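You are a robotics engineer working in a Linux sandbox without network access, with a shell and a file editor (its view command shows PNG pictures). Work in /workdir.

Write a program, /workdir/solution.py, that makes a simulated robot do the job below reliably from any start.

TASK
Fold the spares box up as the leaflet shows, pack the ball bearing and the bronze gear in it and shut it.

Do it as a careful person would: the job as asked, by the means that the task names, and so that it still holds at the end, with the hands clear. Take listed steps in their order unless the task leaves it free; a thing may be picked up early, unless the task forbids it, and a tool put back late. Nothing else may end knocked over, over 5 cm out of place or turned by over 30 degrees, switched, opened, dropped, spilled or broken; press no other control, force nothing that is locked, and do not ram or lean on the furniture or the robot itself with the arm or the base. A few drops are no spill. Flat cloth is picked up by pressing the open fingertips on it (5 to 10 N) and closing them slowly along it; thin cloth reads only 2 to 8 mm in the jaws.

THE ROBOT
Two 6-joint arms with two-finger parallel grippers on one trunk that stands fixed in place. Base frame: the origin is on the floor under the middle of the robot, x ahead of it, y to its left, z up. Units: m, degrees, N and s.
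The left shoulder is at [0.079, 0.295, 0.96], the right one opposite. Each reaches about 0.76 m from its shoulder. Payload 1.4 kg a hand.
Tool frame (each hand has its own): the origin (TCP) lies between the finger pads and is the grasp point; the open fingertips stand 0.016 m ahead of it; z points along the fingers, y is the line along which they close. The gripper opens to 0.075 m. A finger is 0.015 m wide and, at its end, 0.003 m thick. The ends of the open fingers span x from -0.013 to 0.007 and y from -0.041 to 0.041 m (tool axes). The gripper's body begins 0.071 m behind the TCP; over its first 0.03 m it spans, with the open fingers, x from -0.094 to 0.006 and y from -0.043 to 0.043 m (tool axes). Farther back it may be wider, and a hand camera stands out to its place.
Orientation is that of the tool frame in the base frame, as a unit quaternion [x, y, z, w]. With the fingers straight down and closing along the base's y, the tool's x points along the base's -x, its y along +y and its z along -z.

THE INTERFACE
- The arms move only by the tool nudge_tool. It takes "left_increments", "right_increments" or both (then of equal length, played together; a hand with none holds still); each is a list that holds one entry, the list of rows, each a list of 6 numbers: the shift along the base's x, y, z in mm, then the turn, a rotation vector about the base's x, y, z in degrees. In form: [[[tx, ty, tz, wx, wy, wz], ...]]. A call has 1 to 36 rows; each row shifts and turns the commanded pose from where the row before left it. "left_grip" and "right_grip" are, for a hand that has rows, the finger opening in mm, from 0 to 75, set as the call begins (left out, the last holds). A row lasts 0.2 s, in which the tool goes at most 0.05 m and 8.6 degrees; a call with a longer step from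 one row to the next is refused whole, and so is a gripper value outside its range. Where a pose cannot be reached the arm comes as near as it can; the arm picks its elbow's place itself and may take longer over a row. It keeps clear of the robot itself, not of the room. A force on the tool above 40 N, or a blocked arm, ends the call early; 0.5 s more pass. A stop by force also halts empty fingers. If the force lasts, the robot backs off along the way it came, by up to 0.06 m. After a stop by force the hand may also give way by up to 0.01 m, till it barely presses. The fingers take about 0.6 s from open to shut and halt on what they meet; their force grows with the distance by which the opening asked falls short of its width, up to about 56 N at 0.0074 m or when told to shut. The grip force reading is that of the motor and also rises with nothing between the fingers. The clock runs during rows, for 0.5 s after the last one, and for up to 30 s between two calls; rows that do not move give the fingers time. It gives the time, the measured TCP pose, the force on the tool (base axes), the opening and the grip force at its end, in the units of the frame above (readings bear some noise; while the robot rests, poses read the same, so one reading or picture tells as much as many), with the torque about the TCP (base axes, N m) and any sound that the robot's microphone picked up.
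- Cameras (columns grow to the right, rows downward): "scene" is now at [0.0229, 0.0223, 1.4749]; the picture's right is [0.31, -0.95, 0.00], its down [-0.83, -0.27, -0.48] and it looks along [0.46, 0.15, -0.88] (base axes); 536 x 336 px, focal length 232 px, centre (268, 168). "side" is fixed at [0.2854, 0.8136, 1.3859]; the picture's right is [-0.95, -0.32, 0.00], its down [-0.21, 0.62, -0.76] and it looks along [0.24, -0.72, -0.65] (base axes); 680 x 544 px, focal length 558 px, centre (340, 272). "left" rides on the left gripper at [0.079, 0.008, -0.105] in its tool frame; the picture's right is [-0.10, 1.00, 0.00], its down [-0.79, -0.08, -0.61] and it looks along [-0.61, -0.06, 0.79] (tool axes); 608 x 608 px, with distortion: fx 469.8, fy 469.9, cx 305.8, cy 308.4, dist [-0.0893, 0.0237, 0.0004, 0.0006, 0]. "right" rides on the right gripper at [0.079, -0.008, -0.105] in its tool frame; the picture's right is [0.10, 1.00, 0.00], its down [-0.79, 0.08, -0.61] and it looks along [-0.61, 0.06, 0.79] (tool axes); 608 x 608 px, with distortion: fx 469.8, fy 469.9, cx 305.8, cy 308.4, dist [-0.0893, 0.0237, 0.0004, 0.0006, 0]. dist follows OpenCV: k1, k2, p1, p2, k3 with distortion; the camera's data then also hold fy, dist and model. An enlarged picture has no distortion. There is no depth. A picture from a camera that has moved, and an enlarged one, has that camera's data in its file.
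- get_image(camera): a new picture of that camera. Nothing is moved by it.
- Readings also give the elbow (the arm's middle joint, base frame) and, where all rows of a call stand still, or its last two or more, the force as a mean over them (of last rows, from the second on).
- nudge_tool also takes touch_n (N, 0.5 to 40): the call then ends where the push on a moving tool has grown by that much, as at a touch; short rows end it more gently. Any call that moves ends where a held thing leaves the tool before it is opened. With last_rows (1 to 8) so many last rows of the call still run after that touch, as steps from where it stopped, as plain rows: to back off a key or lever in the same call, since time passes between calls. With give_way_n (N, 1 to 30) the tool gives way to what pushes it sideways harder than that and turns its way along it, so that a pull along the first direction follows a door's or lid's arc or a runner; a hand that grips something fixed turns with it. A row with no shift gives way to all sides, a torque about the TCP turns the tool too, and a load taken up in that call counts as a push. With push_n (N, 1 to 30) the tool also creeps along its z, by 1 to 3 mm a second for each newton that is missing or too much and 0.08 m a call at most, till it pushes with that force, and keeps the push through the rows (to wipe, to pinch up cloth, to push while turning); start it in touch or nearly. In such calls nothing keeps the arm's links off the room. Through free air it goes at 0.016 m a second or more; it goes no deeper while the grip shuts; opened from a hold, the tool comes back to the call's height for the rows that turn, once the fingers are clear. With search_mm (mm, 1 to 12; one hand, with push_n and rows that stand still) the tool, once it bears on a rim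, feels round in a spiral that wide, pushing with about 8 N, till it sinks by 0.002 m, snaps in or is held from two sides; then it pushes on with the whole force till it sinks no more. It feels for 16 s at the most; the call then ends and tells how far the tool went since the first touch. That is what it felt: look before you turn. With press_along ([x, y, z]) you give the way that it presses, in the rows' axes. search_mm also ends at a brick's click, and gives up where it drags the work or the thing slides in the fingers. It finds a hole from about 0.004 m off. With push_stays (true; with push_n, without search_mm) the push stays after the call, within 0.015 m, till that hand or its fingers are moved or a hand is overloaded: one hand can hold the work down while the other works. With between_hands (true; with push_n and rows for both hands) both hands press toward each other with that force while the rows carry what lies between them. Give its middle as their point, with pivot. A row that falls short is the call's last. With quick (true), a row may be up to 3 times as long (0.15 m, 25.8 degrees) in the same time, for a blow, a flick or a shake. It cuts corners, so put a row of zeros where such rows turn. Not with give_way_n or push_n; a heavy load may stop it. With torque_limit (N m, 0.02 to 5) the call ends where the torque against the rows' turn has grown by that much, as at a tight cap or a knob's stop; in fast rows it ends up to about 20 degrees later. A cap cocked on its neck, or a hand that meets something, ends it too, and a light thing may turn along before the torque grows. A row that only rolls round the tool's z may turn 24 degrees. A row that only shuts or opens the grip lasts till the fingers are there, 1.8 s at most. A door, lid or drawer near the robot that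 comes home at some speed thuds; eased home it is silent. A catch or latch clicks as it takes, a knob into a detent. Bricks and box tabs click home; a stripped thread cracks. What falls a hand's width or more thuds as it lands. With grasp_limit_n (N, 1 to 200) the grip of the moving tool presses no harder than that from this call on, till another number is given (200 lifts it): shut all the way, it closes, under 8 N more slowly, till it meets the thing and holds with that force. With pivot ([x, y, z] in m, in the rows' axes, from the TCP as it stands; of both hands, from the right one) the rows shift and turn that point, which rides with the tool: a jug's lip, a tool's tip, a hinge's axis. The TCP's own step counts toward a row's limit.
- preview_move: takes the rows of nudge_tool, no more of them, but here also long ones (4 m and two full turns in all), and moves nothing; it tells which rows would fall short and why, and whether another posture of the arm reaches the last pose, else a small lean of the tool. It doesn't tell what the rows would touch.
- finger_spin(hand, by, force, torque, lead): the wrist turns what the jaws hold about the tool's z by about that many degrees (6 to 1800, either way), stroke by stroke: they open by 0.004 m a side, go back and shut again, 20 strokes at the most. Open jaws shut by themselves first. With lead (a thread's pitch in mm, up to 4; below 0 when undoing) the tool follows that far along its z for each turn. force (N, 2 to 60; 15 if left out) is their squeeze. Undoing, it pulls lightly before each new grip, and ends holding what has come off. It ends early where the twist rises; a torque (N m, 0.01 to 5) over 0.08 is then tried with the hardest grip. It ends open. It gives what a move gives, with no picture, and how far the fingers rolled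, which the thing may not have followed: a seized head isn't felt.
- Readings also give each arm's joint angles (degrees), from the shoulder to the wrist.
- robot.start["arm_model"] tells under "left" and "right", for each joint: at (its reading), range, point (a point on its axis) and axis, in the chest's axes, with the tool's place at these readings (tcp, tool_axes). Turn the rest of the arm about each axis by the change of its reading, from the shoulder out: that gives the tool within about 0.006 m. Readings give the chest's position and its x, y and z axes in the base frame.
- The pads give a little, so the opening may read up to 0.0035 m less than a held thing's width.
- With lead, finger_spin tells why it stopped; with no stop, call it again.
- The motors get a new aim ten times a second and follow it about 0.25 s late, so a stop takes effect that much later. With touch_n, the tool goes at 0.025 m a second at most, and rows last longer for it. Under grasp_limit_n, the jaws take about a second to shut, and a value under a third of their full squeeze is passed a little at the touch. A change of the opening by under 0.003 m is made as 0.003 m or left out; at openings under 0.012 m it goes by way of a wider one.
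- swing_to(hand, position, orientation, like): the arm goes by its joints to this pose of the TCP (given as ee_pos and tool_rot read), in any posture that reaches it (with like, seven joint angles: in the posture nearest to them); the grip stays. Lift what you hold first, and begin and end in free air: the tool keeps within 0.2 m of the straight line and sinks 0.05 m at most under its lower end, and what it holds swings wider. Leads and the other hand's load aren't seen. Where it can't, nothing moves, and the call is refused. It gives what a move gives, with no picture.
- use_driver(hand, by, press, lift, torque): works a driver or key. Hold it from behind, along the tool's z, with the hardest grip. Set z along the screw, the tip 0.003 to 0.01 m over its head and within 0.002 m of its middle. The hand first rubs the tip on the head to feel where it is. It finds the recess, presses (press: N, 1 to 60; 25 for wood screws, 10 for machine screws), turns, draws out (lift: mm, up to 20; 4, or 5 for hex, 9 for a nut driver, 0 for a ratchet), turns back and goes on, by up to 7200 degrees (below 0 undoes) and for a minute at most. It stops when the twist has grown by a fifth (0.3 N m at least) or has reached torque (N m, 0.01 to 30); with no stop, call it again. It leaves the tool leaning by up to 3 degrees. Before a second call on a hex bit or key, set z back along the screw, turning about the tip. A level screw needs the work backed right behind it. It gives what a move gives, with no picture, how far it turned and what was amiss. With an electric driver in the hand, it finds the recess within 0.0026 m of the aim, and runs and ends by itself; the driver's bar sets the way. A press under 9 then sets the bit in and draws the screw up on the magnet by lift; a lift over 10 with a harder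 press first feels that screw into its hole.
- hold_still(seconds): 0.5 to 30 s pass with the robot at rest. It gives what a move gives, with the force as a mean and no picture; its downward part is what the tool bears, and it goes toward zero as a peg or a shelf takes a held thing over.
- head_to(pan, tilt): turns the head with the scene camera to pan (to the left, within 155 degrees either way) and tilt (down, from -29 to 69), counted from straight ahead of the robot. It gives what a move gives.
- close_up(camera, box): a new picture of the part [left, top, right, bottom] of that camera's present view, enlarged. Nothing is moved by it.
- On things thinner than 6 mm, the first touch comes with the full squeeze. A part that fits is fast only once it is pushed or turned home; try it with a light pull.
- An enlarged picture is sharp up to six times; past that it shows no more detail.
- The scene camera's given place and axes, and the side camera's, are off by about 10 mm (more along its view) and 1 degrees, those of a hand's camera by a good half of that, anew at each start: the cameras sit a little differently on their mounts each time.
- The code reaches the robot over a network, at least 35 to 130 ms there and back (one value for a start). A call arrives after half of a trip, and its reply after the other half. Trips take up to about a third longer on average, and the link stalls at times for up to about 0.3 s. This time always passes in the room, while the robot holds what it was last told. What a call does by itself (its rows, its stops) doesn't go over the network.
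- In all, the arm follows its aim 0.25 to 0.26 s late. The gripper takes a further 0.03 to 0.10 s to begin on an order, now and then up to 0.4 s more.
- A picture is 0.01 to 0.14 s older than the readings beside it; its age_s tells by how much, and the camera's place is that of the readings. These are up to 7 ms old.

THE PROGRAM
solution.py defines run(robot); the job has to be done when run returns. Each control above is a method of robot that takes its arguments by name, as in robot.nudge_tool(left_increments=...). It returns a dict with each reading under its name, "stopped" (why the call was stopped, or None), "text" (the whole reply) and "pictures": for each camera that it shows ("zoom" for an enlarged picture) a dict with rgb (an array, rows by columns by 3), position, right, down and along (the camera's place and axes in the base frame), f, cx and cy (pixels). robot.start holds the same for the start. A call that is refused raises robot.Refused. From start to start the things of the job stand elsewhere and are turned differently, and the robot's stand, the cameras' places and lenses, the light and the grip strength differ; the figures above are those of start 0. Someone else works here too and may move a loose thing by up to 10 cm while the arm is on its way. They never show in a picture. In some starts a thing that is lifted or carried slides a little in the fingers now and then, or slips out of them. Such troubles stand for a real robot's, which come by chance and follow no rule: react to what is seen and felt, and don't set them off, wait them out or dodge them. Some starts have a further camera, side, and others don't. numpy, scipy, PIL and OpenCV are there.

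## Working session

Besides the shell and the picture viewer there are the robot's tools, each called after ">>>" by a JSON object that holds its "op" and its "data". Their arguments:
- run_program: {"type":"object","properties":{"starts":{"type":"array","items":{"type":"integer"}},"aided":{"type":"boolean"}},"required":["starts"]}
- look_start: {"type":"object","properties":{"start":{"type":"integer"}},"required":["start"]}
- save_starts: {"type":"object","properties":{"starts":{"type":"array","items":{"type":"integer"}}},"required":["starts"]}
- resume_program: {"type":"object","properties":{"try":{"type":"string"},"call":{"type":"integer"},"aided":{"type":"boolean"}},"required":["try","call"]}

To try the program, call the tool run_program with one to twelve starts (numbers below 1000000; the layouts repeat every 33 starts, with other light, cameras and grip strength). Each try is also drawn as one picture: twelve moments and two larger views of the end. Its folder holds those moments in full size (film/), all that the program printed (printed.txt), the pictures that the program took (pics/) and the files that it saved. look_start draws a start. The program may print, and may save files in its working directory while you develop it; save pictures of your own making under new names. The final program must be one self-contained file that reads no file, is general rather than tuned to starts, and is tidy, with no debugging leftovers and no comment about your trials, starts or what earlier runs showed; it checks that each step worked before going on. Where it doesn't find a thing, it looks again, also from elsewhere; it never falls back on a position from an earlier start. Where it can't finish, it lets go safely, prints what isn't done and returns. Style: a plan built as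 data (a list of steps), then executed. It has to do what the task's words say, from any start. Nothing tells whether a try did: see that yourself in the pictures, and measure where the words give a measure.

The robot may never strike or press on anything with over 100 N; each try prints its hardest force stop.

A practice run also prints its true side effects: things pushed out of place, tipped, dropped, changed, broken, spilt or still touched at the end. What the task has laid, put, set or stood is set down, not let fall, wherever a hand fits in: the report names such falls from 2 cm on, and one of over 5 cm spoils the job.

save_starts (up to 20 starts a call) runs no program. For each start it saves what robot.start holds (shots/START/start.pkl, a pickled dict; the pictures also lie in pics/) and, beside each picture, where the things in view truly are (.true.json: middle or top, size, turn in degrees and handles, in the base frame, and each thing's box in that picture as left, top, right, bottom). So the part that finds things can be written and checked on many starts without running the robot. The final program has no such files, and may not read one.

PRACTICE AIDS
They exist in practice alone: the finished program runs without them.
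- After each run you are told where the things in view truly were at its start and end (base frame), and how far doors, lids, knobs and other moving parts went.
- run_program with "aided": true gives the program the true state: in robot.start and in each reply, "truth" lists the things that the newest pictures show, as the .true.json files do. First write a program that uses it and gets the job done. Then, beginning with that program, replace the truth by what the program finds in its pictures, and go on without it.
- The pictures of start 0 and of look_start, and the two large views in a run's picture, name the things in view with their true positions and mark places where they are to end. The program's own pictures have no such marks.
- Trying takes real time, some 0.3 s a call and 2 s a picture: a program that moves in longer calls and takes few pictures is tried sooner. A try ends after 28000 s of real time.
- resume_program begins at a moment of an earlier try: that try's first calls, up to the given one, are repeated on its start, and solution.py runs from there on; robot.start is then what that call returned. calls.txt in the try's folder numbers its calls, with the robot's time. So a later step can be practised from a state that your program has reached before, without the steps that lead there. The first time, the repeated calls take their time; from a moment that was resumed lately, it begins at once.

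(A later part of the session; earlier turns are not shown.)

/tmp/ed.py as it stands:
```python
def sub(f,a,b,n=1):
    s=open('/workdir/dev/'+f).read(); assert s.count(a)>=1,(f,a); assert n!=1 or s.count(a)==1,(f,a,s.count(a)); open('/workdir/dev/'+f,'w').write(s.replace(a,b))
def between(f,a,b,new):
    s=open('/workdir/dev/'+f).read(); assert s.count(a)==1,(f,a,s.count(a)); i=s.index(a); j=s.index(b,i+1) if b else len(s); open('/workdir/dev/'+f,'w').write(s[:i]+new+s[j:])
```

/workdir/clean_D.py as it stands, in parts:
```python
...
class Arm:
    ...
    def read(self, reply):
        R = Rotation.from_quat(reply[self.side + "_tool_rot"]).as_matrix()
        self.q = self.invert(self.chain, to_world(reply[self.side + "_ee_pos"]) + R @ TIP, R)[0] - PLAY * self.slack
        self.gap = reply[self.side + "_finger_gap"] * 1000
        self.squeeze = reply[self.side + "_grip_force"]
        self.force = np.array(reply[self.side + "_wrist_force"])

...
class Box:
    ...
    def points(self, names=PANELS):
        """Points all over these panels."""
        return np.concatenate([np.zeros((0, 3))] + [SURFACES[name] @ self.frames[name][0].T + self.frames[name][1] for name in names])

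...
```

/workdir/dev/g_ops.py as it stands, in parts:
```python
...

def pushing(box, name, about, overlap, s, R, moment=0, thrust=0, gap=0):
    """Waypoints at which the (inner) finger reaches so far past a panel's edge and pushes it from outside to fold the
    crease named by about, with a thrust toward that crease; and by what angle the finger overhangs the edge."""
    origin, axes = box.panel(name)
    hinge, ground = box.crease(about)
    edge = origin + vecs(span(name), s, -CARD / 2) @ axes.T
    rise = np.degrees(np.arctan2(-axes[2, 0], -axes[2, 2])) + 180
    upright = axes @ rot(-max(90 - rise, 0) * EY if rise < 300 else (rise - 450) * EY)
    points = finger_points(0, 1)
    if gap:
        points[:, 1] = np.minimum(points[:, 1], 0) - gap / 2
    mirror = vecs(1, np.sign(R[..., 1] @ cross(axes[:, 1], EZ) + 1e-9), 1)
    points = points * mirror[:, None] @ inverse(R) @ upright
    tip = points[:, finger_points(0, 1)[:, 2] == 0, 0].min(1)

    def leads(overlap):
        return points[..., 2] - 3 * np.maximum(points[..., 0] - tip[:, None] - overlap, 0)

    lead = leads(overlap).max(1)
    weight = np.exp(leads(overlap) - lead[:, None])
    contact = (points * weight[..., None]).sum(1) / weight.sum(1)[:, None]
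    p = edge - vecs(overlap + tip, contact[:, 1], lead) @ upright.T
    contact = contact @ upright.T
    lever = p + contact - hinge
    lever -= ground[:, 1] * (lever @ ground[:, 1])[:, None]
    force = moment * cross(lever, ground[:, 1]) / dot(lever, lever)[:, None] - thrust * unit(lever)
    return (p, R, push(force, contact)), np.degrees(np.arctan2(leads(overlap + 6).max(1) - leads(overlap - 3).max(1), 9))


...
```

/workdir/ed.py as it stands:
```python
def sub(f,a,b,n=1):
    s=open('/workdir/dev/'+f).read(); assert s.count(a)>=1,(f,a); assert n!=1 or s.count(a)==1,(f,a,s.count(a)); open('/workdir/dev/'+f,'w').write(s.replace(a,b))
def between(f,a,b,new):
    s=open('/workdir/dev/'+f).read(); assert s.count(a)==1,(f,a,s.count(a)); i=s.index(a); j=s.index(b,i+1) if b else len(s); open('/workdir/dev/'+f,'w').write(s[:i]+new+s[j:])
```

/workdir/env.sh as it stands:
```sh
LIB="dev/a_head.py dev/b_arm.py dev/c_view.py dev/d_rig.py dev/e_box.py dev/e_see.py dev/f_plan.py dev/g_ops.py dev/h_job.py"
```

```bash
cd /workdir; grep -v "^     f[01]" runs/096_start21/log.txt | cut -c1-200 | head -150; nproc
```

```text
wall 19:08:42
   0    0 w   0 == find the box and the parts
   4    4 w   6    box (434 205 325) d(-15.4 -13.2 -0.2) ag 0.00 head True
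   8   10 w  12    things gear [ 560. -136.    0.] d[-15. -15.   0.] ring [584. -17.   0.] d[-14. -14.   0.]
   9   12 w  14 == sight the blank with both hands
  33   60 w  72    box (434 205 325) d(-15.4 -14.0 -0.5) ag 0.52 0.2s
  33   60 w  72    sightings [(2, True), (3, True)] front 287
  33   60 w  72 == put the ball bearing aside
  33   60 w  72   > act  0.91 R hd  -0 lean 40 az-180 
  33   60 w  72   > take ball bearing 0.91 R hd  -0 lean 40 az-180 
  64  114 w 138    things gear [ 560. -136.    0.] d[-15. -15.   0.] ring [ 376. -437.    0.] d[-16. -19.   0.]
  65  114 w 140    box (434 205 325) d(-15.4 -13.5 -0.5) ag 0.53 0.2s
  65  114 w 140 == put the bronze gear aside
  65  114 w 141   > act  1.12 R hd  30 lean 20 az-150 
  65  114 w 141   > take bronze gear 1.12 R hd  30 lean 20 az-150 
  95  164 w 192    things gear [ 457. -417.    0.] d[-15. -19.   0.] ring [ 376. -437.    0.] d[-16. -19.   0.]
  96  164 w 194    box (434 205 325) d(-15.4 -13.5 -0.5) ag 0.53 0.2s
  96  164 w 194 == sight the blank in the middle
  96  164 w 195    place 0.94 (415 -35 -35) 2s
  96  164 w 195   > slide  1.15 L hd -35 lean 10 az 145 
 105  191 w 224    box (428 7 327) d(-15.7 -13.5 -0.3) ag 0.50 0.2s
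 105  191 w 224   > slide  1.15 L hd -33 lean 10 az 147 
 120  219 w 258    box (428 -26 327) d(-15.3 -13.7 -0.2) ag 0.51 0.2s
 120  219 w 258   > slide  1.16 R hd -48 lean  0 az-180 
 133  245 w 285    box (416 -35 327) d(-15.5 -13.7 -0.2) ag 0.50 0.7s
 134  245 w 288    box (417 -37 327) d(-14.2 -15.3 -0.2) ag 0.50 head True
 192  348 w 390    box (417 -37 327) d(-14.2 -15.3 -0.2) ag 0.56 0.2s
 192  348 w 390    sightings [(9, True), (10, True)] front 287
 192  348 w 390 == fold the near side
 192  348 w 390   > pinch LS 1.07 R hd  54 lean 24 az -54 52
 211  384 w 438    box (420 -37 327) d(-13.0 -15.3 -0.1) LS 14/18 ag 0.56 0.5s
 211  384 w 439   > fold LS 25 1.02 L hd  58 lean 24 az 120 | hd -44 lean 12 az -90
 234  461 w 539    box (421 -38 327) d(-13.1 -15.3 -0.1) LS 87/90 LBE -20/-22 LFE -23/-22 ag 0.57 0.9s
 234  461 w 539 == fold the far side
 234  461 w 539    place 1.07 (400 -35 -25) 0s
 234  461 w 539   > slide  1.28 L hd-118 lean  3 az 152 
 244  487 w 569    box (405 -38 335) d(-13.2 -15.4 -0.1) LS 84/86 LBE -20/-22 LFE -24/-22 ag 0.57 0.4s
 244  487 w 569   > pinch RS 1.07 R hd  68 lean 24 az 175 52
 262  521 w 609    box (403 -35 334) d(-13.5 -15.1 -0.2) RS 3/0 LS 84/86 LBE -20/-22 LFE -23/-22 ag 0.58 0.7s
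 262  521 w 609   > pinch RS 1.07 R hd  67 lean 24 az 174 52
 282  558 w 650    box (400 -31 333) d(-13.6 -15.4 -0.1) RS 8/6 LS 84/86 LBE -20/-22 LFE -24/-22 ag 0.59 0.8s
 282  558 w 650   > pinch RS 1.07 R hd  67 lean 24 az 174 52
 300  596 w 684    box (399 -30 333) d(-13.3 -15.3 -0.1) RS 32/26 LS 84/86 LBE -20/-22 LFE -24/-22 ag 0.59 0.8s
 300  596 w 685   > fold RS 25 1.02 R hd  -2 lean 24 az-120 | hd  45 lean 12 az  60
 329  681 w 764    box (398 -30 333) d(-13.5 -15.1 -0.2) RS 85/85 LS 84/86 RBE -10/-9? LBE -20/-22 RFE -11/-9 LFE -24/-22 ag 0.60 1.3s
 329  681 w 764 == turn in the left front ear
 329  681 w 766    place 1.08 (400 35 25) 1s
 329  681 w 766   > slide  1.28 L hd -82 lean  6 az-172 
 339  706 w 796    box (406 37 385) d(-13.2 -14.8 0.0) RS 86/85 LS 82/83 RBE -9/-9 LBE -20/-22 RFE -10/-9? LFE -22/-22 ag 0.54 0.7s
 339  706 w 797   > fold_ear  1.08 R hd -58 lean 24 az-120 | hd  -0 lean  0 az-180
 356  762 w 865    box (405 37 385) d(-13.7 -14.8 0.1) RS 85/85 LS 76/77 RBE -9/-9 LBE -21/-22 RFE -10/-9? LFE 96/95 ag 0.55 1.4s
 356  762 w 865 == turn in the right front ear
 356  762 w 868    place 0.96 (400 -35 -25) 1s
 356  762 w 868   > slide  1.28 L hd -98 lean 14 az 172 
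 366  788 w 898    box (403 -31 335) d(-13.4 -14.9 -0.3) RS 84/85 LS 74/76 RBE -9/-9? LBE -22/-24 RFE -10/-9 LFE 94/94 ag 0.54 0.7s
 366  788 w 898   > fold_ear  1.04 R hd -30 lean 24 az-120 | hd  60 lean  0 az-180
 383  844 w 964    box (403 -31 335) d(-13.2 -15.0 -0.2) RS 73/73 LS 77/79 RBE -10/-9? LBE -22/-24 RFE 93/93 LFE 94/94 ag 0.59 1.5s
 383  844 w 964 == turn in the left back ear
 383  844 w 965   > fold_ear  0.96 L hd  58 lean 24 az 120 | hd  -0 lean  0 az-180
 400  900 w1030    box (402 -31 335) d(-13.6 -14.9 -0.2) RS 72/73 LS 72/74 RBE -10/-9? LBE 95/94 RFE 93/93 LFE 94/94 ag 0.57 1.7s
 400  900 w1030 == turn in the right back ear
 400  900 w1032    place 0.86 (400 35 25) 1s
 400  900 w1033   > slide  1.28 L hd -82 lean 18 az-172 
 410  927 w1060    box (405 33 385) d(-13.2 -14.9 0.1) RS 73/73 LS 70/73 RBE -10/-9 LBE 93/94 RFE 94/93? LFE 96/94 ag 0.52 0.9s
 410  927 w1061   > fold_ear  0.86 L hd  69 lean 36 az 120 | hd -30 lean  0 az-180
 429  985 w1128    box (405 34 385) d(-13.1 -14.4 0.3) RS 73/72? LS 70/73 RBE 96/96 LBE 93/94 RFE 93/93? LFE 96/94 ag 0.55 1.8s
 429  985 w1128 == bend the wall top
 429  985 w1128   > pinch TOP 0.74 R hd  28 lean 18 az 143 38
 448 1023 w1170    box (405 35 385) d(-13.7 -14.7 0.1) RS 83/83 LS 70/73 RBE 96/96 LBE 93/94 RFE 94/94? LFE 96/94 TOP 7/3 ag 0.55 1.6s
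 448 1023 w1170   > pinch TOP 0.78 R hd  28 lean 18 az 143 38
 467 1060 w1211    box (403 39 385) d(-14.0 -14.5 -0.1) RS 83/83 LS 70/73 RBE 96/96 LBE 93/94 RFE 94/93? LFE 95/94 TOP 9/4 ag 0.56 1.6s
 467 1060 w1211   > pinch TOP 0.78 R hd  28 lean 18 az 143 38
 485 1098 w1242    box (400 44 386) d(-13.8 -15.0 0.1) RS 86/86 LS 70/73 RBE 96/95 LBE 92/94 RFE 94/94? LFE 95/94 TOP 15/6! IW 0/4 ag 0.55 1.6s
 485 1098 w1242 == roll the front wall over the ears
 485 1098 w1242 == set the left side upright
 485 1098 w1243   > fold LS 97 1 0.87 R hd  78 lean 36 az-120 | hd -61 lean 12 az 150
 508 1145 w1285    box (401 44 386) d(-13.4 -14.8 0.1) RS 86/86 LS 90/90 RBE 96/95 LBE 92/94 RFE 94/93? LFE 95/94 TOP 12/6 IW 0/4 ag 0.57 1.6s
 508 1145 w1287    place 1.02 (400 -35 -25) 1s
 508 1145 w1287   > slide  1.28 L hd -98 lean  0 az 172 
 518 1170 w1311    box (405 -35 335) d(-13.7 -15.3 -0.0) RS 86/86 LS 88/89 RBE 96/95? LBE 93/94 RFE 93/93 LFE 95/94 TOP 5/6 IW 0/4 ag 0.56 1.0s
 518 1170 w1311   > roll  0.98 R hd -25 lean 19 az-115 | hd -54 lean 36 az  90
 602 1273 w1486    box (406 -35 335) d(-12.9 -15.0 0.0) RS 88/86 LS 88/90 RBE 96/95? LBE 94/94 RFE 91/90 LFE 92/91 FW 54/53 TOP 70/49! IW 43/61! ag 0.59 2.2s
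 602 1273 w1486   > roll  1.02 R hd -24 lean 13 az -88 | hd  44 lean 12 az  90
 653 1347 w1589    box (407 -35 335) d(-13.1 -15.7 -0.1) RS 88/86 LS 88/90 RBE 95/95? LBE 94/94 RFE 90/91 LFE 90/92 FW 56/53 TOP 53/49 IW 67/63 ag 0.62 2.1s
 653 1347 w1589   > roll  0.92 R hd -24 lean 13 az -88 | hd  15 lean 12 az  90
   ## heard: click, click
 702 1418 w1685    box (409 -34 336) d(-13.2 -14.3 -0.1) RBE 96/95? LBE 95/94 TOP 92/87 IW 86/92 ag 0.64 2.2s
 702 1418 w1685 == fold the right lid wing
 702 1418 w1685    place 1.08 (482 -140 25) 0s
 702 1418 w1685   > slide  1.21 R hd  99 lean  8 az -88 
 712 1443 w1711    box (479 -143 385) d(-13.4 -14.0 0.1) RBE 97/95? LBE 95/94 TOP 92/87 IW 86/92 ag 0.60 0.6s
 712 1443 w1711   > pinch RW 1.08 L hd -68 lean 23 az-176 52
 730 1479 w1748    box (478 -144 385) d(-13.6 -14.4 0.0) RBE 97/95? LBE 95/94 TOP 92/87 IW 86/92 RW 20/17 ag 0.62 1.1s
 730 1479 w1749   > fold RW 22 1.02 L hd  28 lean 24 az  90 | hd -45 lean  0 az-180
 752 1551 w1822    box (478 -144 385) d(-13.5 -14.3 0.0) RBE 97/95? LBE 95/94 TOP 92/86 IW 86/93 RW 91/91 ag 0.63 1.2s
 752 1551 w1822 == fold the left lid wing
 752 1551 w1822   > pinch LW 0.94 L hd -63 lean 19 az  50 44
 771 1588 w1858    box (481 -144 384) d(-13.5 -14.4 0.1) RBE 97/95? LBE 94/94 TOP 92/86 IW 86/93 RW 91/91 LW 14/18 ag 0.63 1.5s
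 771 1588 w1859   > pinch LW 0.94 L hd -63 lean 19 az  49 44
 789 1624 w1896    box (480 -144 385) d(-13.2 -14.2 0.1) RBE 97/95? LBE 94/93 TOP 92/86 IW 86/93 RW 91/91 LW 29/31 ag 0.63 1.0s
 789 1624 w1898   > fold LW 22 0.87 R hd  96 lean 36 az-120 | hd -59 lean 12 az  90
 810 1693 w1968    box (480 -144 384) d(-13.6 -14.2 0.0) RBE 97/95? LBE 94/93 TOP 92/86 IW 86/93 RW 91/91 LW 99/98 ag 0.61 1.4s
 810 1693 w1968 == fold the lid flap
 810 1693 w1969    place 0.94 (482 -210 25) 1s
 810 1693 w1969   > slide  1.28 R hd -65 lean  1 az-155 
 820 1717 w1990    box (481 -210 385) d(-13.1 -15.0 -0.0) RBE 96/95 LBE 94/93 TOP 92/86 IW 86/93 RW 92/91? LW 98/98 ag 0.61 0.6s
 820 1717 w1990   > pinch FLAP 0.94 R hd  23 lean 19 az -90 44
 838 1752 w2025    box (482 -213 385) d(-12.9 -15.2 -0.2) RBE 96/95 LBE 93/93 TOP 92/86 IW 86/93 FLAP 3/17! RW 92/91? LW 98/98 ag 0.63 1.2s
 838 1752 w2025   > pinch FLAP 0.94 R hd  23 lean 19 az -90 44
   ## STOPPED stopped in row 2 (right hand): the held thing left the tool; the commanded pose is now the measured one
 855 1783 w2057    box (482 -214 385) d(-13.1 -15.1 -0.3) RBE 96/95 LBE 93/93 TOP 92/86 IW 86/93 FLAP 7/19! RW 93/91? LW 98/98 ag 0.63 1.4s
 855 1783 w2057   > pinch FLAP 0.94 R hd  22 lean 19 az -90 44
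 878 1826 w2098    box (482 -213 385) d(-13.0 -15.6 -0.2) RBE 95/95 LBE 93/93 TOP 92/86 IW 86/93 FLAP 21/31! RW 92/91? LW 98/98 ag 0.63 1.2s
 878 1826 w2099   > fold FLAP 1 1.18 L hd  44 lean 12 az  90 | hd -15 lean  0 az-180
 902 1877 w2151    box (482 -213 385) d(-13.1 -15.5 -0.3) RBE 95/95 LBE 93/93 TOP 92/86 IW 86/93 FLAP 52/55 RW 93/91? LW 97/98 ag 0.64 1.3s
 902 1877 w2151 == raise the back wall
 902 1877 w2153    place 0.87 (430 -35 -12) 2s
 902 1877 w2153   > slide  1.26 R hd  90 lean  1 az 180 
 913 1906 w2176    box (433 -38 347) d(-13.0 -14.7 -0.3) RBE 95/95? LBE 94/93 TOP 92/86 IW 86/93 FLAP 54/55 RW 93/91 LW 96/98 ag 0.59 0.7s
 913 1906 w2178   > lift_lid  0.81 L hd -15 lean 32 az 173 | hd -60 lean  0 az-180
 933 1965 w2251    box (434 -37 348) d(-12.8 -14.0 0.3) RBE 96/95? LBE 94/93 TOP 92/86 IW 86/93 BW 33/32 FLAP 53/54 RW 92/90 LW 96/98 ag 0.63 1.8s
 933 1965 w2251 == pack the ball bearing
 933 1965 w2252   > act  1.24 R hd -15 lean  0 az-180 
 933 1965 w2252   > take ball bearing 1.24 R hd -15 lean  0 az-180 
 963 2019 w2317    things gear [ 459. -416.    0.] d[-13. -18.   0.] ring [407. -27.   3.] d[-12. -15.   0.]
 964 2019 w2319    box (434 -37 348) d(-12.8 -14.0 0.3) RBE 96/95? LBE 94/93 TOP 92/86 IW 86/93 BW 33/32 FLAP 54/54 RW 91/90 LW 97/98 ag 0.64 0.9s
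 964 2019 w2319 == pack the bronze gear
 964 2019 w2320   > act  1.23 R hd -15 lean 10 az 165 
 964 2019 w2320   > take bronze gear 1.23 R hd -15 lean 10 az 165 
 994 2073 w2376    things gear [467. -41.   3.] d[-13. -15.   0.] ring [407. -27.   3.] d[-12. -15.   0.]
 995 2073 w2378    box (434 -37 348) d(-12.8 -14.2 0.3) RBE 96/95? LBE 95/93 TOP 92/86 IW 86/93 BW 33/32 FLAP 54/54 RW 91/90 LW 97/98 ag 0.64 1.0s
 995 2073 w2378 == shut the lid
 995 2073 w2380   > shut  0.95 L hd  63 lean 16 az 128 | hd -22 lean 20 az-102
1057 2192 w2578    box (434 -37 347) d(-13.8 -13.9 -0.3) RBE 90/90? LBE 90/89 TOP 92/86 IW 86/93 BW 89/87 LID 92/95 FLAP 87/84 RW 90/89? LW 90/96 ag 0.65 2.3s
ALL DONE
1058 2192 w2581 box [447, -24, 1] -13.0 RS 90 LS 90 RBE 90? LBE 89 RFE 90 LFE 90 FW 89 TOP 86 IW 93 BW 87 LID 95 FLAP 84 RW 89? LW 96
wall 19:51:42
2
```

```bash
cd /workdir; cat > dev/cfg.py <<'EOF'
FILM=('curl','roll'); LIMIT=800; STOP='press the tabs'
_bp=build_plan
def build_plan(bench):
    plan=[s for s in _bp(bench) if not any(x in s.title for x in ('near side','far side','turn in'))]
    return [s._replace(first=(), tries=2) if 'roll the' in s.title else s for s in plan]
EOF
python3 - <<'EOF'
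exec(open('/workdir/ed.py').read())
sub('g_ops.py','''def pushing(box, name, about, overlap, s, R, moment=0, thrust=0, gap=0):
    """Waypoints at which the (inner) finger reaches so far past''','''def pushing(box, name, about, overlap, s, R, moment=0, thrust=0):
    """Waypoints at which the shut fingers reach so far past''')
sub('g_ops.py','''a panel's edge and pushes it from outside to fold the
    crease named by about, with a thrust toward that crease; and by what angle the finger overhangs the edge."""''','''a panel's edge and push it from outside to fold the
    crease named by about, with a thrust toward that crease; and by what angle they overhang the edge."""''')
sub('g_ops.py','''    if gap:
        points[:, 1] = np.minimum(points[:, 1], 0) - gap / 2
''','')
EOF
grep -n "pushing(" dev/[a-h]_*.py | cut -c1-150; . ./env.sh; ./mk.sh $LIB dev/x_dbg.py dev/driver.py dev/cfg.py; for r in 094 095; do for d in runs/${r}_*; do echo $d $(grep -m1 "box (" $d/log.txt | cut -c1-60); done; done
```

```text
dev/g_ops.py:104:def pushing(box, name, about, overlap, s, R, moment=0, thrust=0):
dev/g_ops.py:367:        first, overhang = pushing(boxes[0], name, name, bite, s, R)
dev/g_ops.py:372:            ways.append(pushing(box, name, name, np.interp(angle, (55, 95), (bite, 13)), s, R, moment, thrust[:, None])[0])
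dev/g_ops.py:477:            p, R, _ = pushing(boxes[-1], "inner wall", "front wall", overlap, s, hand(lean))[0]
dev/g_ops.py:480:        p = pushing(self.box, "inner wall", "front wall", overlap, s, R)[0][0] + max(overlap - 2, 7) * outward
runs/094_start13 4 5 w 6 box (448 51 195) d(-8.2 -2.2 -0.4) ag 0.0
runs/094_start45 4 5 w 6 box (432 -1 193) d(7.6 9.4 0.4) ag 0.00 h
runs/094_start49 4 5 w 6 box (401 75 346) d(18.8 -15.1 -0.7) ag 0.
runs/094_start5 4 4 w 6 box (490 317 24) d(31.9 -6.5 -0.0) ag 0.0
runs/095_start35 4 6 w 9 box (464 105 157) d(13.1 -8.2 -0.3) ag 0.
runs/095_start40 4 5 w 8 box (428 254 200) d(1.4 9.1 -0.5) ag 0.00
runs/095_start51 4 5 w 9 box (503 182 144) d(2.3 -9.5 0.0) ag 0.00
runs/095_start78 4 5 w 8 box (440 0 192) d(15.3 10.3 -0.9) ag 0.00
```

>>> {"op": "run_program", "data": {"starts": [20,23,13,40], "aided": true}}

```text
start 20: the program ran to its end; ended at 608 s after 365 calls; force stops 0; side effects: none; picture: runs/097_start20/film.png
truly, at the start (base frame, m): spares box middle [0.504, -0.064, 0.741], turned 3.0 degrees; ball bearing middle [0.457, -0.388, 0.749], turned 156.0 degrees; spares box inside top [0.504, -0.062, 0.743], turned 3.0 degrees; bronze gear middle [0.369, -0.271, 0.748], turned 87.0 degrees; priming bung middle [0.33, 0.505, 0.756], turned -90.0 degrees; black thumb nut middle [0.395, 0.473, 0.747], turned -90.0 degrees; pump vane middle [0.465, 0.468, 0.758], turned 0.0 degrees; spares box left front ear middle [0.411, -0.17, 0.741], turned to -0.0 degrees (shut 90.0, open 0.0); black thumb nut middle [0.395, 0.535, 0.747], turned -90.0 degrees; spares box inner wall middle [0.512, -0.214, 0.741], turned to 0.0 degrees (shut 90.0, open 0.0); spares box wall top middle [0.511, -0.189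, 0.741], turned to -0.0 degrees (shut 90.0, open 0.0); spares box front wall middle [0.51, -0.163, 0.741], turned to -0.0 degrees (shut 90.0, open 0.0); pump vane middle [0.465, 0.552, 0.758], turned 0.0 degrees; pump vane middle [0.54, 0.468, 0.758], turned 0.0 degrees; spares box lid flap middle [0.489, 0.219, 0.741], turned to 0.0 degrees (shut 90.0, open 0.0); spares box left lid wing middle [0.405, 0.128, 0.741], turned to 0.0 degrees (shut 90.0, open 0.0)
truly, at the end (base frame, m): spares box middle [0.399, -0.041, 0.741], turned -1.0 degrees; ball bearing middle [0.457, -0.388, 0.749], turned 156.0 degrees; spares box inside top [0.399, -0.039, 0.743], turned -1.0 degrees; bronze gear middle [0.348, -0.406, 0.748], turned 84.0 degrees; spares box lid flap middle [0.401, 0.242, 0.742], turned to 0.0 degrees (shut 90.0, open 0.0); priming bung middle [0.33, 0.505, 0.756], turned -90.0 degrees; black thumb nut middle [0.395, 0.473, 0.747], turned -90.0 degrees; spares box inner wall middle [0.398, -0.142, 0.795], turned to -0.8 degrees (shut 90.0, open 0.0); spares box left lid wing middle [0.312, 0.156, 0.742], turned to 0.0 degrees (shut 90.0, open 0.0); spares box wall top middle [0.398, -0.152, 0.771], turned to 78.0 degrees (shut 90.0, open 0.0); spares box left front ear middle [0.299, -0.142, 0.742], turned to 0.2 degrees (shut 90.0, open 0.0); pump vane middle [0.465, 0.468, 0.758], turned 0.0 degrees; spares box front wall middle [0.398, -0.136, 0.755], turned to 36.2 degrees (shut 90.0, open 0.0); spares box lid middle [0.401, 0.152, 0.742], turned to -0.1 degrees (shut 90.0, open 0.0); black thumb nut middle [0.395, 0.535, 0.747], turned -90.0 degrees; spares box right lid wing middle [0.49, 0.154, 0.742], turned to 0.0 degrees (shut 90.0, open 0.0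)
truly, parts that move: spares box left front ear turns from 90 (shut) to 0 (open) degrees: -0 at the start, -0 to 0.3 on the way, 0.2 at the end; spares box inner wall turns from 90 (shut) to 0 (open) degrees: 0 at the start, -1.4 to 14 on the way, -0.8 at the end; spares box wall top turns from 90 (shut) to 0 (open) degrees: -0 at the start, -0 to 158.2 on the way, 78 at the end; spares box front wall turns from 90 (shut) to 0 (open) degrees: -0 at the start, -0.6 to 101.3 on the way, 36.2 at the end; spares box lid flap turns from 90 (shut) to 0 (open) degrees: 0 at the start, 0 to 0 on the way, 0 at the end; spares box left lid wing turns from 90 (shut) to 0 (open) degrees: 0 at the start, 0 to 0.1 on the way, 0 at the end; spares box left back ear turns from 90 (shut) to 0 (open) degrees: 0 at the start, 0 to 0.3 on the way, 0.3 at the end; spares box back wall turns from 90 (shut) to 0 (open) degrees: -0 at the start, -0 to 0.1 on the way, 0.1 at the end
Trouble: a move was stopped: right hand out of reach, approached as far as the arm can: row 1 (row 1: the arm can't take that pose from this posture; short by 0.0 m and 3.0 degrees)

start 23: the program ran to its end; ended at 688 s after 400 calls; force stops 0; side effects: none; picture: runs/097_start23/film.png
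truly, at the start (base frame, m): spares box middle [0.451, 0.111, 0.741], turned -9.0 degrees; ball bearing middle [0.472, -0.272, 0.749], turned -42.0 degrees; spares box inside top [0.451, 0.112, 0.743], turned -9.0 degrees; bronze gear middle [0.507, -0.18, 0.748], turned 149.0 degrees; priming bung middle [0.38, 0.605, 0.756], turned -90.0 degrees; black thumb nut middle [0.445, 0.573, 0.747], turned -90.0 degrees; black thumb nut middle [0.445, 0.635, 0.747], turned -90.0 degrees; pump vane middle [0.515, 0.568, 0.758], turned 0.0 degrees; spares box left lid wing middle [0.395, 0.319, 0.741], turned to 0.0 degrees (shut 90.0, open 0.0); pump vane middle [0.515, 0.61, 0.758], turned 0.0 degrees; spares box lid flap middle [0.496, 0.39, 0.741], turned to 0.0 degrees (shut 90.0, open 0.0); pump vane middle [0.515, 0.652, 0.758], turned 0.0 degrees; spares box lid middle [0.482, 0.302, 0.741], turned to 0.0 degrees (shut 90.0, open 0.0); pump vane middle [0.59, 0.568, 0.758], turned 0.0 degrees; pump cover middle [0.43, 0.75, 0.748], turned -90.0 degrees; pump vane middle [0.59, 0.61, 0.758], turned 0.0 degrees
truly, at the end (base frame, m): spares box middle [0.386, -0.028, 0.741], turned -12.0 degrees; ball bearing middle [0.352, -0.429, 0.749], turned -42.0 degrees; spares box inside top [0.386, -0.026, 0.743], turned -12.0 degrees; bronze gear middle [0.431, -0.39, 0.748], turned 120.0 degrees; spares box left lid wing middle [0.34, 0.183, 0.742], turned to 0.0 degrees (shut 90.0, open 0.0); spares box lid flap middle [0.445, 0.248, 0.742], turned to 0.0 degrees (shut 90.0, open 0.0); spares box wall top middle [0.366, -0.121, 0.782], turned to 92.2 degrees (shut 90.0, open 0.0); spares box inner wall middle [0.37, -0.099, 0.793], turned to 1.6 degrees (shut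 90.0, open 0.0); spares box front wall middle [0.367, -0.114, 0.761], turned to 61.0 degrees (shut 90.0, open 0.0); spares box left front ear middle [0.267, -0.107, 0.742], turned to -0.0 degrees (shut 90.0, open 0.0); spares box lid middle [0.426, 0.161, 0.742], turned to -0.2 degrees (shut 90.0, open 0.0); spares box left back ear middle [0.31, 0.089, 0.742], turned to 1.0 degrees (shut 90.0, open 0.0); spares box right front ear middle [0.461, -0.148, 0.742], turned to 0.3 degrees (shut 90.0, open 0.0); black thumb nut middle [0.445, 0.573, 0.747], turned -90.0 degrees; spares box back wall middle [0.407, 0.069, 0.742], turned to 0.1 degrees (shut 90.0, open 0.0); spares box right lid wing middle [0.514, 0.145, 0.742], turned to 0.0 degrees (shut 90.0, open 0.0)
truly, parts that move: spares box left lid wing turns from 90 (shut) to 0 (open) degrees: 0 at the start, 0 to 0 on the way, 0 at the end; spares box lid flap turns from 90 (shut) to 0 (open) degrees: 0 at the start, 0 to 0 on the way, 0 at the end; spares box lid turns from 90 (shut) to 0 (open) degrees: 0 at the start, -0.2 to 0 on the way, -0.2 at the end; spares box left back ear turns from 90 (shut) to 0 (open) degrees: 0 at the start, 0 to 1 on the way, 1 at the end; spares box back wall turns from 90 (shut) to 0 (open) degrees: -0 at the start, -0 to 1.2 on the way, 0.1 at the end; spares box left side turns from 90 (shut) to 0 (open) degrees: 0 at the start, 0 to 0.3 on the way, 0.3 at the end; spares box right lid wing turns from 90 (shut) to 0 (open) degrees: 0 at the start, 0 to 0.1 on the way, 0 at the end; spares box left front ear turns from 90 (shut) to 0 (open) degrees: -0 at the start, -0 to 0.2 on the way, -0 at the end

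start 13: the program ran to its end; ended at 754 s after 463 calls; force stops 0; side effects: none; picture: runs/097_start13/film.png
truly, at the start (base frame, m): spares box middle [0.456, 0.054, 0.741], turned -165.0 degrees; ball bearing middle [0.338, -0.226, 0.749], turned -66.0 degrees; spares box inside top [0.457, 0.052, 0.743], turned -165.0 degrees; bronze gear middle [0.542, -0.25, 0.748], turned -48.0 degrees; black thumb nut middle [0.395, 0.573, 0.747], turned -90.0 degrees; priming bung middle [0.33, 0.605, 0.756], turned -90.0 degrees; pump vane middle [0.465, 0.568, 0.758], turned 0.0 degrees; black thumb nut middle [0.395, 0.635, 0.747], turned -90.0 degrees; pump vane middle [0.465, 0.61, 0.758], turned 0.0 degrees; pump vane middle [0.465, 0.652, 0.758], turned 0.0 degrees; pump vane middle [0.54, 0.652, 0.758], turned 0.0 degrees; pump cover middle [0.38, 0.75, 0.748], turned -90.0 degrees; spares box inner wall middle [0.416, 0.199, 0.741], turned to 0.0 degrees (shut 90.0, open 0.0); spares box wall top middle [0.423, 0.174, 0.741], turned to 0.0 degrees (shut 90.0, open 0.0); spares box front wall middle [0.43, 0.149, 0.741], turned to 0.0 degrees (shut 90.0, open 0.0); spares box left front ear middle [0.525, 0.178, 0.741], turned to 0.0 degrees (shut 90.0, open 0.0)
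truly, at the end (base frame, m): spares box middle [0.408, 0.035, 0.741], turned -164.0 degrees; ball bearing middle [0.345, -0.428, 0.749], turned -66.0 degrees; spares box inside top [0.409, 0.033, 0.743], turned -164.0 degrees; bronze gear middle [0.431, -0.386, 0.748], turned -78.0 degrees; spares box right lid wing middle [0.377, -0.179, 0.742], turned to -0.0 degrees (shut 90.0, open 0.0); spares box wall top middle [0.382, 0.126, 0.782], turned to 95.3 degrees (shut 90.0, open 0.0); spares box inner wall middle [0.389, 0.103, 0.791], turned to 2.9 degrees (shut 90.0, open 0.0); spares box lid flap middle [0.487, -0.237, 0.742], turned to -0.0 degrees (shut 90.0, open 0.0); spares box front wall middle [0.384, 0.119, 0.761], turned to 61.6 degrees (shut 90.0, open 0.0); spares box right front ear middle [0.285, 0.105, 0.742], turned to 0.4 degrees (shut 90.0, open 0.0); spares box lid middle [0.462, -0.151, 0.742], turned to -0.2 degrees (shut 90.0, open 0.0); spares box right back ear middle [0.341, -0.088, 0.742], turned to 0.4 degrees (shut 90.0, open 0.0); spares box left front ear middle [0.475, 0.16, 0.742], turned to 0.4 degrees (shut 90.0, open 0.0); spares box back wall middle [0.436, -0.061, 0.742], turned to 0.1 degrees (shut 90.0, open 0.0); black thumb nut middle [0.395, 0.635, 0.747], turned -90.0 degrees; spares box left lid wing middle [0.548, -0.129, 0.742], turned to 0.0 degrees (shut 90.0, open 0.0)
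truly, parts that move: spares box inner wall turns from 90 (shut) to 0 (open) degrees: 0 at the start, -1.4 to 14.6 on the way, 2.9 at the end; spares box wall top turns from 90 (shut) to 0 (open) degrees: 0 at the start, 0 to 158.2 on the way, 95.3 at the end; spares box front wall turns from 90 (shut) to 0 (open) degrees: 0 at the start, -0.2 to 104.9 on the way, 61.6 at the end; spares box left front ear turns from 90 (shut) to 0 (open) degrees: 0 at the start, 0 to 0.4 on the way, 0.4 at the end; spares box right lid wing turns from 90 (shut) to 0 (open) degrees: 0 at the start, 0 to 0 on the way, -0 at the end; spares box right front ear turns from 90 (shut) to 0 (open) degrees: 0 at the start, 0 to 0.4 on the way, 0.4 at the end; spares box lid flap turns from 90 (shut) to 0 (open) degrees: -0.5 at the start, -0.5 to -0 on the way, -0 at the end; spares box right back ear turns from 90 (shut) to 0 (open) degrees: 0 at the start, 0 to 0.4 on the way, 0.4 at the end

start 40: the program ran to its end; ended at 834 s after 424 calls; force stops 0; side effects: none; picture: runs/097_start40/film.png
truly, at the start (base frame, m): spares box middle [0.427, 0.245, 0.741], turned -160.0 degrees; ball bearing middle [0.343, -0.077, 0.749], turned -131.0 degrees; spares box inside top [0.427, 0.244, 0.743], turned -160.0 degrees; bronze gear middle [0.44, -0.114, 0.748], turned 142.0 degrees; spares box right side middle [0.334, 0.211, 0.741], turned to 0.0 degrees (shut 90.0, open 0.0); spares box right back ear middle [0.368, 0.118, 0.741], turned to 0.0 degrees (shut 90.0, open 0.0); spares box right front ear middle [0.299, 0.306, 0.741], turned to -0.0 degrees (shut 90.0, open 0.0); spares box back wall middle [0.461, 0.152, 0.741], turned to -0.0 degrees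 (shut 90.0, open 0.0); spares box front wall middle [0.392, 0.338, 0.741], turned to -0.0 degrees (shut 90.0, open 0.0); spares box wall top middle [0.383, 0.363, 0.741], turned to -0.0 degrees (shut 90.0, open 0.0); spares box right lid wing middle [0.411, 0.03, 0.741], turned to 0.0 degrees (shut 90.0, open 0.0); spares box inner wall middle [0.374, 0.387, 0.741], turned to 0.0 degrees (shut 90.0, open 0.0); spares box left side middle [0.52, 0.28, 0.741], turned to 0.0 degrees (shut 90.0, open 0.0); spares box lid middle [0.494, 0.064, 0.741], turned to 0.0 degrees (shut 90.0, open 0.0); spares box left back ear middle [0.554, 0.187, 0.741], turned to 0.0 degrees (shut 90.0, open 0.0); spares box left front ear middle [0.484, 0.375, 0.741], turned to -0.0 degrees (shut 90.0, open 0.0)
truly, at the end (base frame, m): spares box middle [0.376, 0.026, 0.741], turned -160.0 degrees; ball bearing middle [0.361, -0.398, 0.749], turned -131.0 degrees; spares box inside top [0.377, 0.025, 0.743], turned -160.0 degrees; bronze gear middle [0.447, -0.396, 0.748], turned 143.0 degrees; spares box inner wall middle [0.333, 0.147, 0.793], turned to 22.7 degrees (shut 90.0, open 0.0); spares box wall top middle [0.337, 0.135, 0.771], turned to 1.4 degrees (shut 90.0, open 0.0); spares box right lid wing middle [0.359, -0.188, 0.742], turned to 0.0 degrees (shut 90.0, open 0.0); spares box front wall middle [0.344, 0.115, 0.755], turned to 37.5 degrees (shut 90.0, open 0.0); spares box lid flap middle [0.472, -0.239, 0.742], turned to -0.0 degrees (shut 90.0, open 0.0); spares box left front ear middle [0.435, 0.156, 0.742], turned to 0.2 degrees (shut 90.0, open 0.0); spares box right front ear middle [0.248, 0.088, 0.742], turned to 0.2 degrees (shut 90.0, open 0.0); spares box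 right back ear middle [0.317, -0.1, 0.742], turned to 0.3 degrees (shut 90.0, open 0.0); spares box lid middle [0.442, -0.155, 0.742], turned to -0.1 degrees (shut 90.0, open 0.0); spares box back wall middle [0.41, -0.067, 0.742], turned to 0.1 degrees (shut 90.0, open 0.0); spares box left side middle [0.469, 0.06, 0.742], turned to 0.4 degrees (shut 90.0, open 0.0); spares box left lid wing middle [0.527, -0.128, 0.742], turned to 0.0 degrees (shut 90.0, open 0.0)
truly, parts that move: spares box right side turns from 90 (shut) to 0 (open) degrees: 0 at the start, 0 to 0.4 on the way, 0.3 at the end; spares box right back ear turns from 90 (shut) to 0 (open) degrees: 0 at the start, 0 to 0.4 on the way, 0.3 at the end; spares box right front ear turns from 90 (shut) to 0 (open) degrees: -0 at the start, -0 to 0.3 on the way, 0.2 at the end; spares box back wall turns from 90 (shut) to 0 (open) degrees: -0 at the start, -0 to 0.1 on the way, 0.1 at the end; spares box front wall turns from 90 (shut) to 0 (open) degrees: -0 at the start, -0.3 to 68.6 on the way, 37.5 at the end; spares box wall top turns from 90 (shut) to 0 (open) degrees: -0 at the start, -0 to 12.2 on the way, 1.4 at the end; spares box right lid wing turns from 90 (shut) to 0 (open) degrees: 0 at the start, 0 to 0.1 on the way, 0 at the end; spares box inner wall turns from 90 (shut) to 0 (open) degrees: 0 at the start, -0.6 to 48.6 on the way, 22.7 at the end
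```

```bash
cd /workdir; for s in 20 23 13 40; do echo "=== $s"; sed -n '/bend the wall top/,$p' runs/097_start$s/log.txt | grep -v "^     f[01]" | cut -c1-190; done
```

```text
=== 20
 133  241 w 278 == bend the wall top
 133  241 w 278    place 1.14 (400 -35 -2) 0s
 133  241 w 278   > slide  1.28 R hd  -2 lean  0 az-180 
 140  260 w 300    box (402 -44 -1) d(2.3 -4.8 0.2) ag 0.63 0.2s
 140  260 w 300   > pinch TOP 1.17 R hd   3 lean 24 az 109 52
 157  290 w 341    box (401 -45 -1) d(2.1 -4.4 0.2) ag 0.65 0.5s
 157  290 w 341   > pinch TOP 1.01 R hd   3 lean 24 az 109 52
 175  321 w 381    box (401 -44 -1) d(2.1 -4.2 -0.1) TOP 4/2 ag 0.64 0.5s
 175  321 w 381   > pinch TOP 1.01 R hd   2 lean 24 az 109 52
 194  355 w 423    box (401 -45 -1) d(1.6 -4.4 -0.1) TOP 10/7 ag 0.64 0.5s
 194  355 w 423 NOT DONE bend the wall top
 194  355 w 423 == curl the wall top over
 194  355 w 423   > curl  1.18 R hd  -1 lean 17 az -91 | hd -74 lean 24 az  90
 217  401 w 492    box (401 -45 -0) d(2.2 -4.4 0.3) FW 2/-0 TOP 22/34! IW 5/-1 ag 0.63 0.9s
 217  401 w 492   > curl  0.99 R hd   1 lean 13 az -64 | hd -74 lean 24 az  90
 241  450 w 568    box (401 -45 -1) d(2.0 -4.5 0.0) FW 6/-0 TOP 68/80! IW 10/1! ag 0.63 1.1s
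 241  450 w 568 == roll the front wall over the ears
 241  450 w 568   > roll  0.97 R hd  -1 lean 12 az -91 | hd  -0 lean 24 az  90
 296  522 w 706    box (401 -45 -1) d(1.8 -4.1 0.1) RS 3/0? FW 6/2 TOP 68/80! IW 10/1! ag 0.65 1.9s
 296  522 w 706   > roll  1.18 R hd  -1 lean 12 az -91 | hd  14 lean 24 az  90
 364  606 w 858    box (401 -45 -1) d(1.6 -3.7 -0.0) RS 3/0? LFE 3/0 FW 38/36 TOP 68/78! IW 8/-1! ag 0.65 1.8s
 364  606 w 858 NOT DONE roll the front wall over the ears
 365  606 w 861 box [399, -41, 1] -1.0 FW 36 TOP 78 IW -1
wall 20:30:17
=== 23
 160  314 w 384 == bend the wall top
 160  314 w 384    place 0.94 (400 -35 -9) 0s
 160  314 w 384   > slide  1.28 L hd  36 lean  0 az-180 
 167  334 w 408    box (409 -29 349) d(14.0 0.6 0.2) ag 0.58 0.2s
 167  334 w 408   > slide  1.28 L hd  19 lean  0 az-180 
 174  352 w 428    box (400 -34 349) d(14.3 0.4 0.2) ag 0.59 0.2s
 174  352 w 428   > pinch TOP 0.94 R hd  -9 lean 20 az 102 44
 191  382 w 467    box (400 -36 349) d(14.1 0.6 0.2) TOP 4/1 ag 0.59 0.5s
 191  382 w 467   > pinch TOP 0.94 R hd  -9 lean 20 az 102 44
 209  413 w 508    box (400 -33 349) d(14.2 0.5 0.3) TOP 3/2 ag 0.59 0.5s
 209  413 w 508   > pinch TOP 0.94 R hd  -8 lean 20 az 103 44
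 226  443 w 548    box (401 -32 349) d(14.4 0.8 0.4) TOP 6/4 ag 0.59 0.5s
 226  443 w 548 NOT DONE bend the wall top
 226  443 w 548 == curl the wall top over
 226  443 w 549   > curl  1.15 R hd -11 lean 17 az-101 | hd -74 lean 24 az  90
 251  490 w 621    box (400 -32 349) d(13.8 0.4 0.4) FW 5/1 TOP 22/35! IW 8/-1! ag 0.58 1.0s
 251  490 w 622   > curl  1.12 R hd -12 lean 13 az-128 | hd -74 lean 24 az  90
 279  541 w 707    box (400 -32 349) d(14.1 0.7 0.4) TOP 70/76 IW 10/2! ag 0.58 1.0s
 279  541 w 707 == roll the front wall over the ears
 279  541 w 707   > roll  1.15 R hd -11 lean 12 az-101 | hd  28 lean 24 az  90
 338  613 w 835    box (399 -28 348) d(13.9 0.9 0.4) RS 2/0? LFE 2/0 FW 52/51 TOP 70/92! IW 68/2! ag 0.60 1.9s
 338  613 w 835   > roll  1.15 R hd -12 lean 12 az-102 | hd  42 lean 24 az  90
 399  686 w 967    box (400 -27 348) d(13.9 1.0 0.4) RS 3/0? LFE 3/-0 FW 62/61 TOP 70/92! IW 68/2! ag 0.60 1.6s
 399  686 w 967 NOT DONE roll the front wall over the ears
 400  686 w 969 box [386, -28, 1] -12.0 RBE 1? LBE 1 FW 61 TOP 92 IW 2
wall 20:32:05
=== 13
 152  266 w 309 == bend the wall top
 152  266 w 309    place 0.94 (400 35 196) 0s
 152  266 w 309   > slide  1.28 L hd-104 lean  0 az-180 
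 161  289 w 337    box (400 34 196) d(-7.8 -1.0 -0.5) ag 0.60 0.2s
 161  289 w 337   > pinch TOP 0.94 L hd  13 lean 20 az -97 44
 179  321 w 377    box (401 33 196) d(-8.0 -1.0 -0.4) TOP 5/3 ag 0.60 0.5s
 179  321 w 377   > pinch TOP 0.94 L hd  13 lean 20 az -97 44
 196  352 w 416    box (401 33 196) d(-7.8 -1.0 -0.4) TOP 11/13 ag 0.59 0.6s
 196  352 w 416   > pinch TOP 0.94 L hd  13 lean 20 az -98 44
 214  385 w 460    box (401 35 196) d(-7.5 -0.7 -0.5) TOP 17/20 ag 0.59 0.6s
 214  385 w 460 == curl the wall top over
 214  385 w 461   > curl  1.14 L hd  16 lean 17 az 106 | hd   2 lean 24 az -60
 240  435 w 540    box (401 34 196) d(-7.3 -1.2 -0.6) FW 14/17 TOP 28/29 IW 6/1 ag 0.60 0.9s
 240  435 w 541   > curl  1.14 L hd  16 lean 12 az 106 | hd -60 lean 24 az -60
 273  490 w 636    box (401 34 196) d(-7.3 -1.1 -0.6) FW 13/18 TOP 47/43 IW 6/1 ag 0.61 1.0s
 273  490 w 636   > curl  1.14 L hd  16 lean 12 az 106 | hd 104 lean 24 az -60
 301  544 w 721    box (401 33 196) d(-7.6 -1.7 -0.3) FW 26/14! TOP 59/80! IW 7/1 ag 0.58 1.0s
 301  544 w 721   > curl  1.14 L hd  16 lean 12 az 106 | hd -60 lean 24 az -60
 320  587 w 783    box (401 33 196) d(-7.6 -1.7 -0.3) FW 20/16 TOP 68/80! IW 10/2! ag 0.56 1.0s
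 320  587 w 783 == roll the front wall over the ears
 320  587 w 783   > roll  1.14 L hd  16 lean 12 az 106 | hd -12 lean 24 az -60
 398  678 w 949    box (400 33 196) d(-8.0 -1.6 -0.3) LS 2/0? FW 48/47 TOP 120/95! IW 10/3 ag 0.61 1.8s
 398  678 w 950   > roll  1.14 L hd  16 lean 12 az 106 | hd -44 lean 24 az -60
 462  752 w1083    box (400 33 196) d(-8.1 -1.5 -0.3) LS 3/0? FW 62/62 TOP 120/95! IW 10/3 ag 0.61 1.9s
 462  752 w1083 NOT DONE roll the front wall over the ears
 463  752 w1086 box [408, 35, 1] -164.0 FW 62 TOP 95 IW 3
wall 20:34:02
=== 40
 168  303 w 343 == bend the wall top
 168  303 w 343    place 0.94 (370 35 199) 0s
 168  303 w 343   > slide  1.28 L hd-131 lean  0 az-180 
 177  330 w 375    box (378 36 200) d(0.6 9.9 -0.3) ag 0.59 0.2s
 177  330 w 375   > pinch TOP 0.94 L hd  17 lean 20 az -94 44
 196  364 w 418    box (377 37 200) d(0.4 10.1 -0.4) TOP 8/1 IW 0/10! ag 0.60 0.6s
 196  364 w 418   > pinch TOP 0.94 L hd  17 lean 20 az -94 44
 216  399 w 463    box (377 38 200) d(0.4 10.3 -0.4) TOP 16/0! IW 0/20! ag 0.59 0.6s
 216  399 w 463 == curl the wall top over
 216  399 w 464   > curl  1.16 L hd  20 lean 17 az 110 | hd -76 lean 24 az -60
 242  450 w 542    box (377 38 200) d(1.3 10.1 -0.5) FW 14/22! TOP 26/1! IW 8/23! ag 0.60 1.1s
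 242  450 w 542   > curl  1.16 L hd  20 lean 12 az 110 | hd -76 lean 24 az -60
 271  504 w 628    box (377 37 200) d(1.3 9.5 -0.5) FW 31/38 TOP 26/1! IW 8/23! ag 0.61 1.1s
 271  504 w 629   > curl  1.16 L hd  20 lean 12 az 110 | hd -76 lean 24 az -60
 297  555 w 711    box (377 37 200) d(0.7 10.2 -0.3) FW 32/38 TOP 24/1! IW 8/23! ag 0.61 1.0s
 297  555 w 711   > curl  0.71 L hd  22 lean 17 az 155 | hd -76 lean 24 az -60
 326  610 w 791    box (377 37 200) d(0.7 10.3 -0.3) FW 32/38 TOP 26/1! IW 7/23! ag 0.61 1.1s
 326  610 w 791   > curl  0.71 L hd  17 lean 17 az  64 | hd -76 lean 24 az -60
 349  659 w 863    box (377 37 200) d(0.8 10.3 -0.5) FW 32/38 TOP 26/1! IW 7/23! ag 0.61 1.1s
 349  659 w 870    place 0.50 (400 35 200) 7s
 349  659 w 870   > curl  0.50 L hd  22 lean 17 az 155 | hd -76 lean 24 az -60
 375  718 w 949    box (377 37 200) d(0.7 9.9 -0.3) FW 32/38 TOP 26/1! IW 7/23! ag 0.61 1.0s
 375  718 w 956    place 0.50 (400 35 200) 7s
 375  718 w 956   > curl  0.50 L hd  17 lean 17 az  64 | hd -76 lean 24 az -60
 398  774 w1031    box (377 37 200) d(0.8 10.0 -0.5) FW 32/38 TOP 26/1! IW 7/23! ag 0.61 1.0s
 398  774 w1039    place 0.35 (400 35 200) 8s
 398  774 w1039   > curl  0.35 L hd  22 lean 17 az 155 | hd -76 lean 24 az -60
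 423  832 w1117    box (377 37 200) d(0.6 10.2 -0.2) FW 32/38 TOP 26/1! IW 7/23! ag 0.61 1.0s
 423  832 w1117 NOT DONE curl the wall top over
 423  832 w1117 == roll the front wall over the ears
 423  832 w1117   > roll  1.16 L hd  20 lean 12 az 110 | hd -44 lean 24 az -60
QUIT
 424  832 w1120 box [376, 26, 1] -160.0 FW 38 TOP 1 IW 23
wall 20:34:35
```

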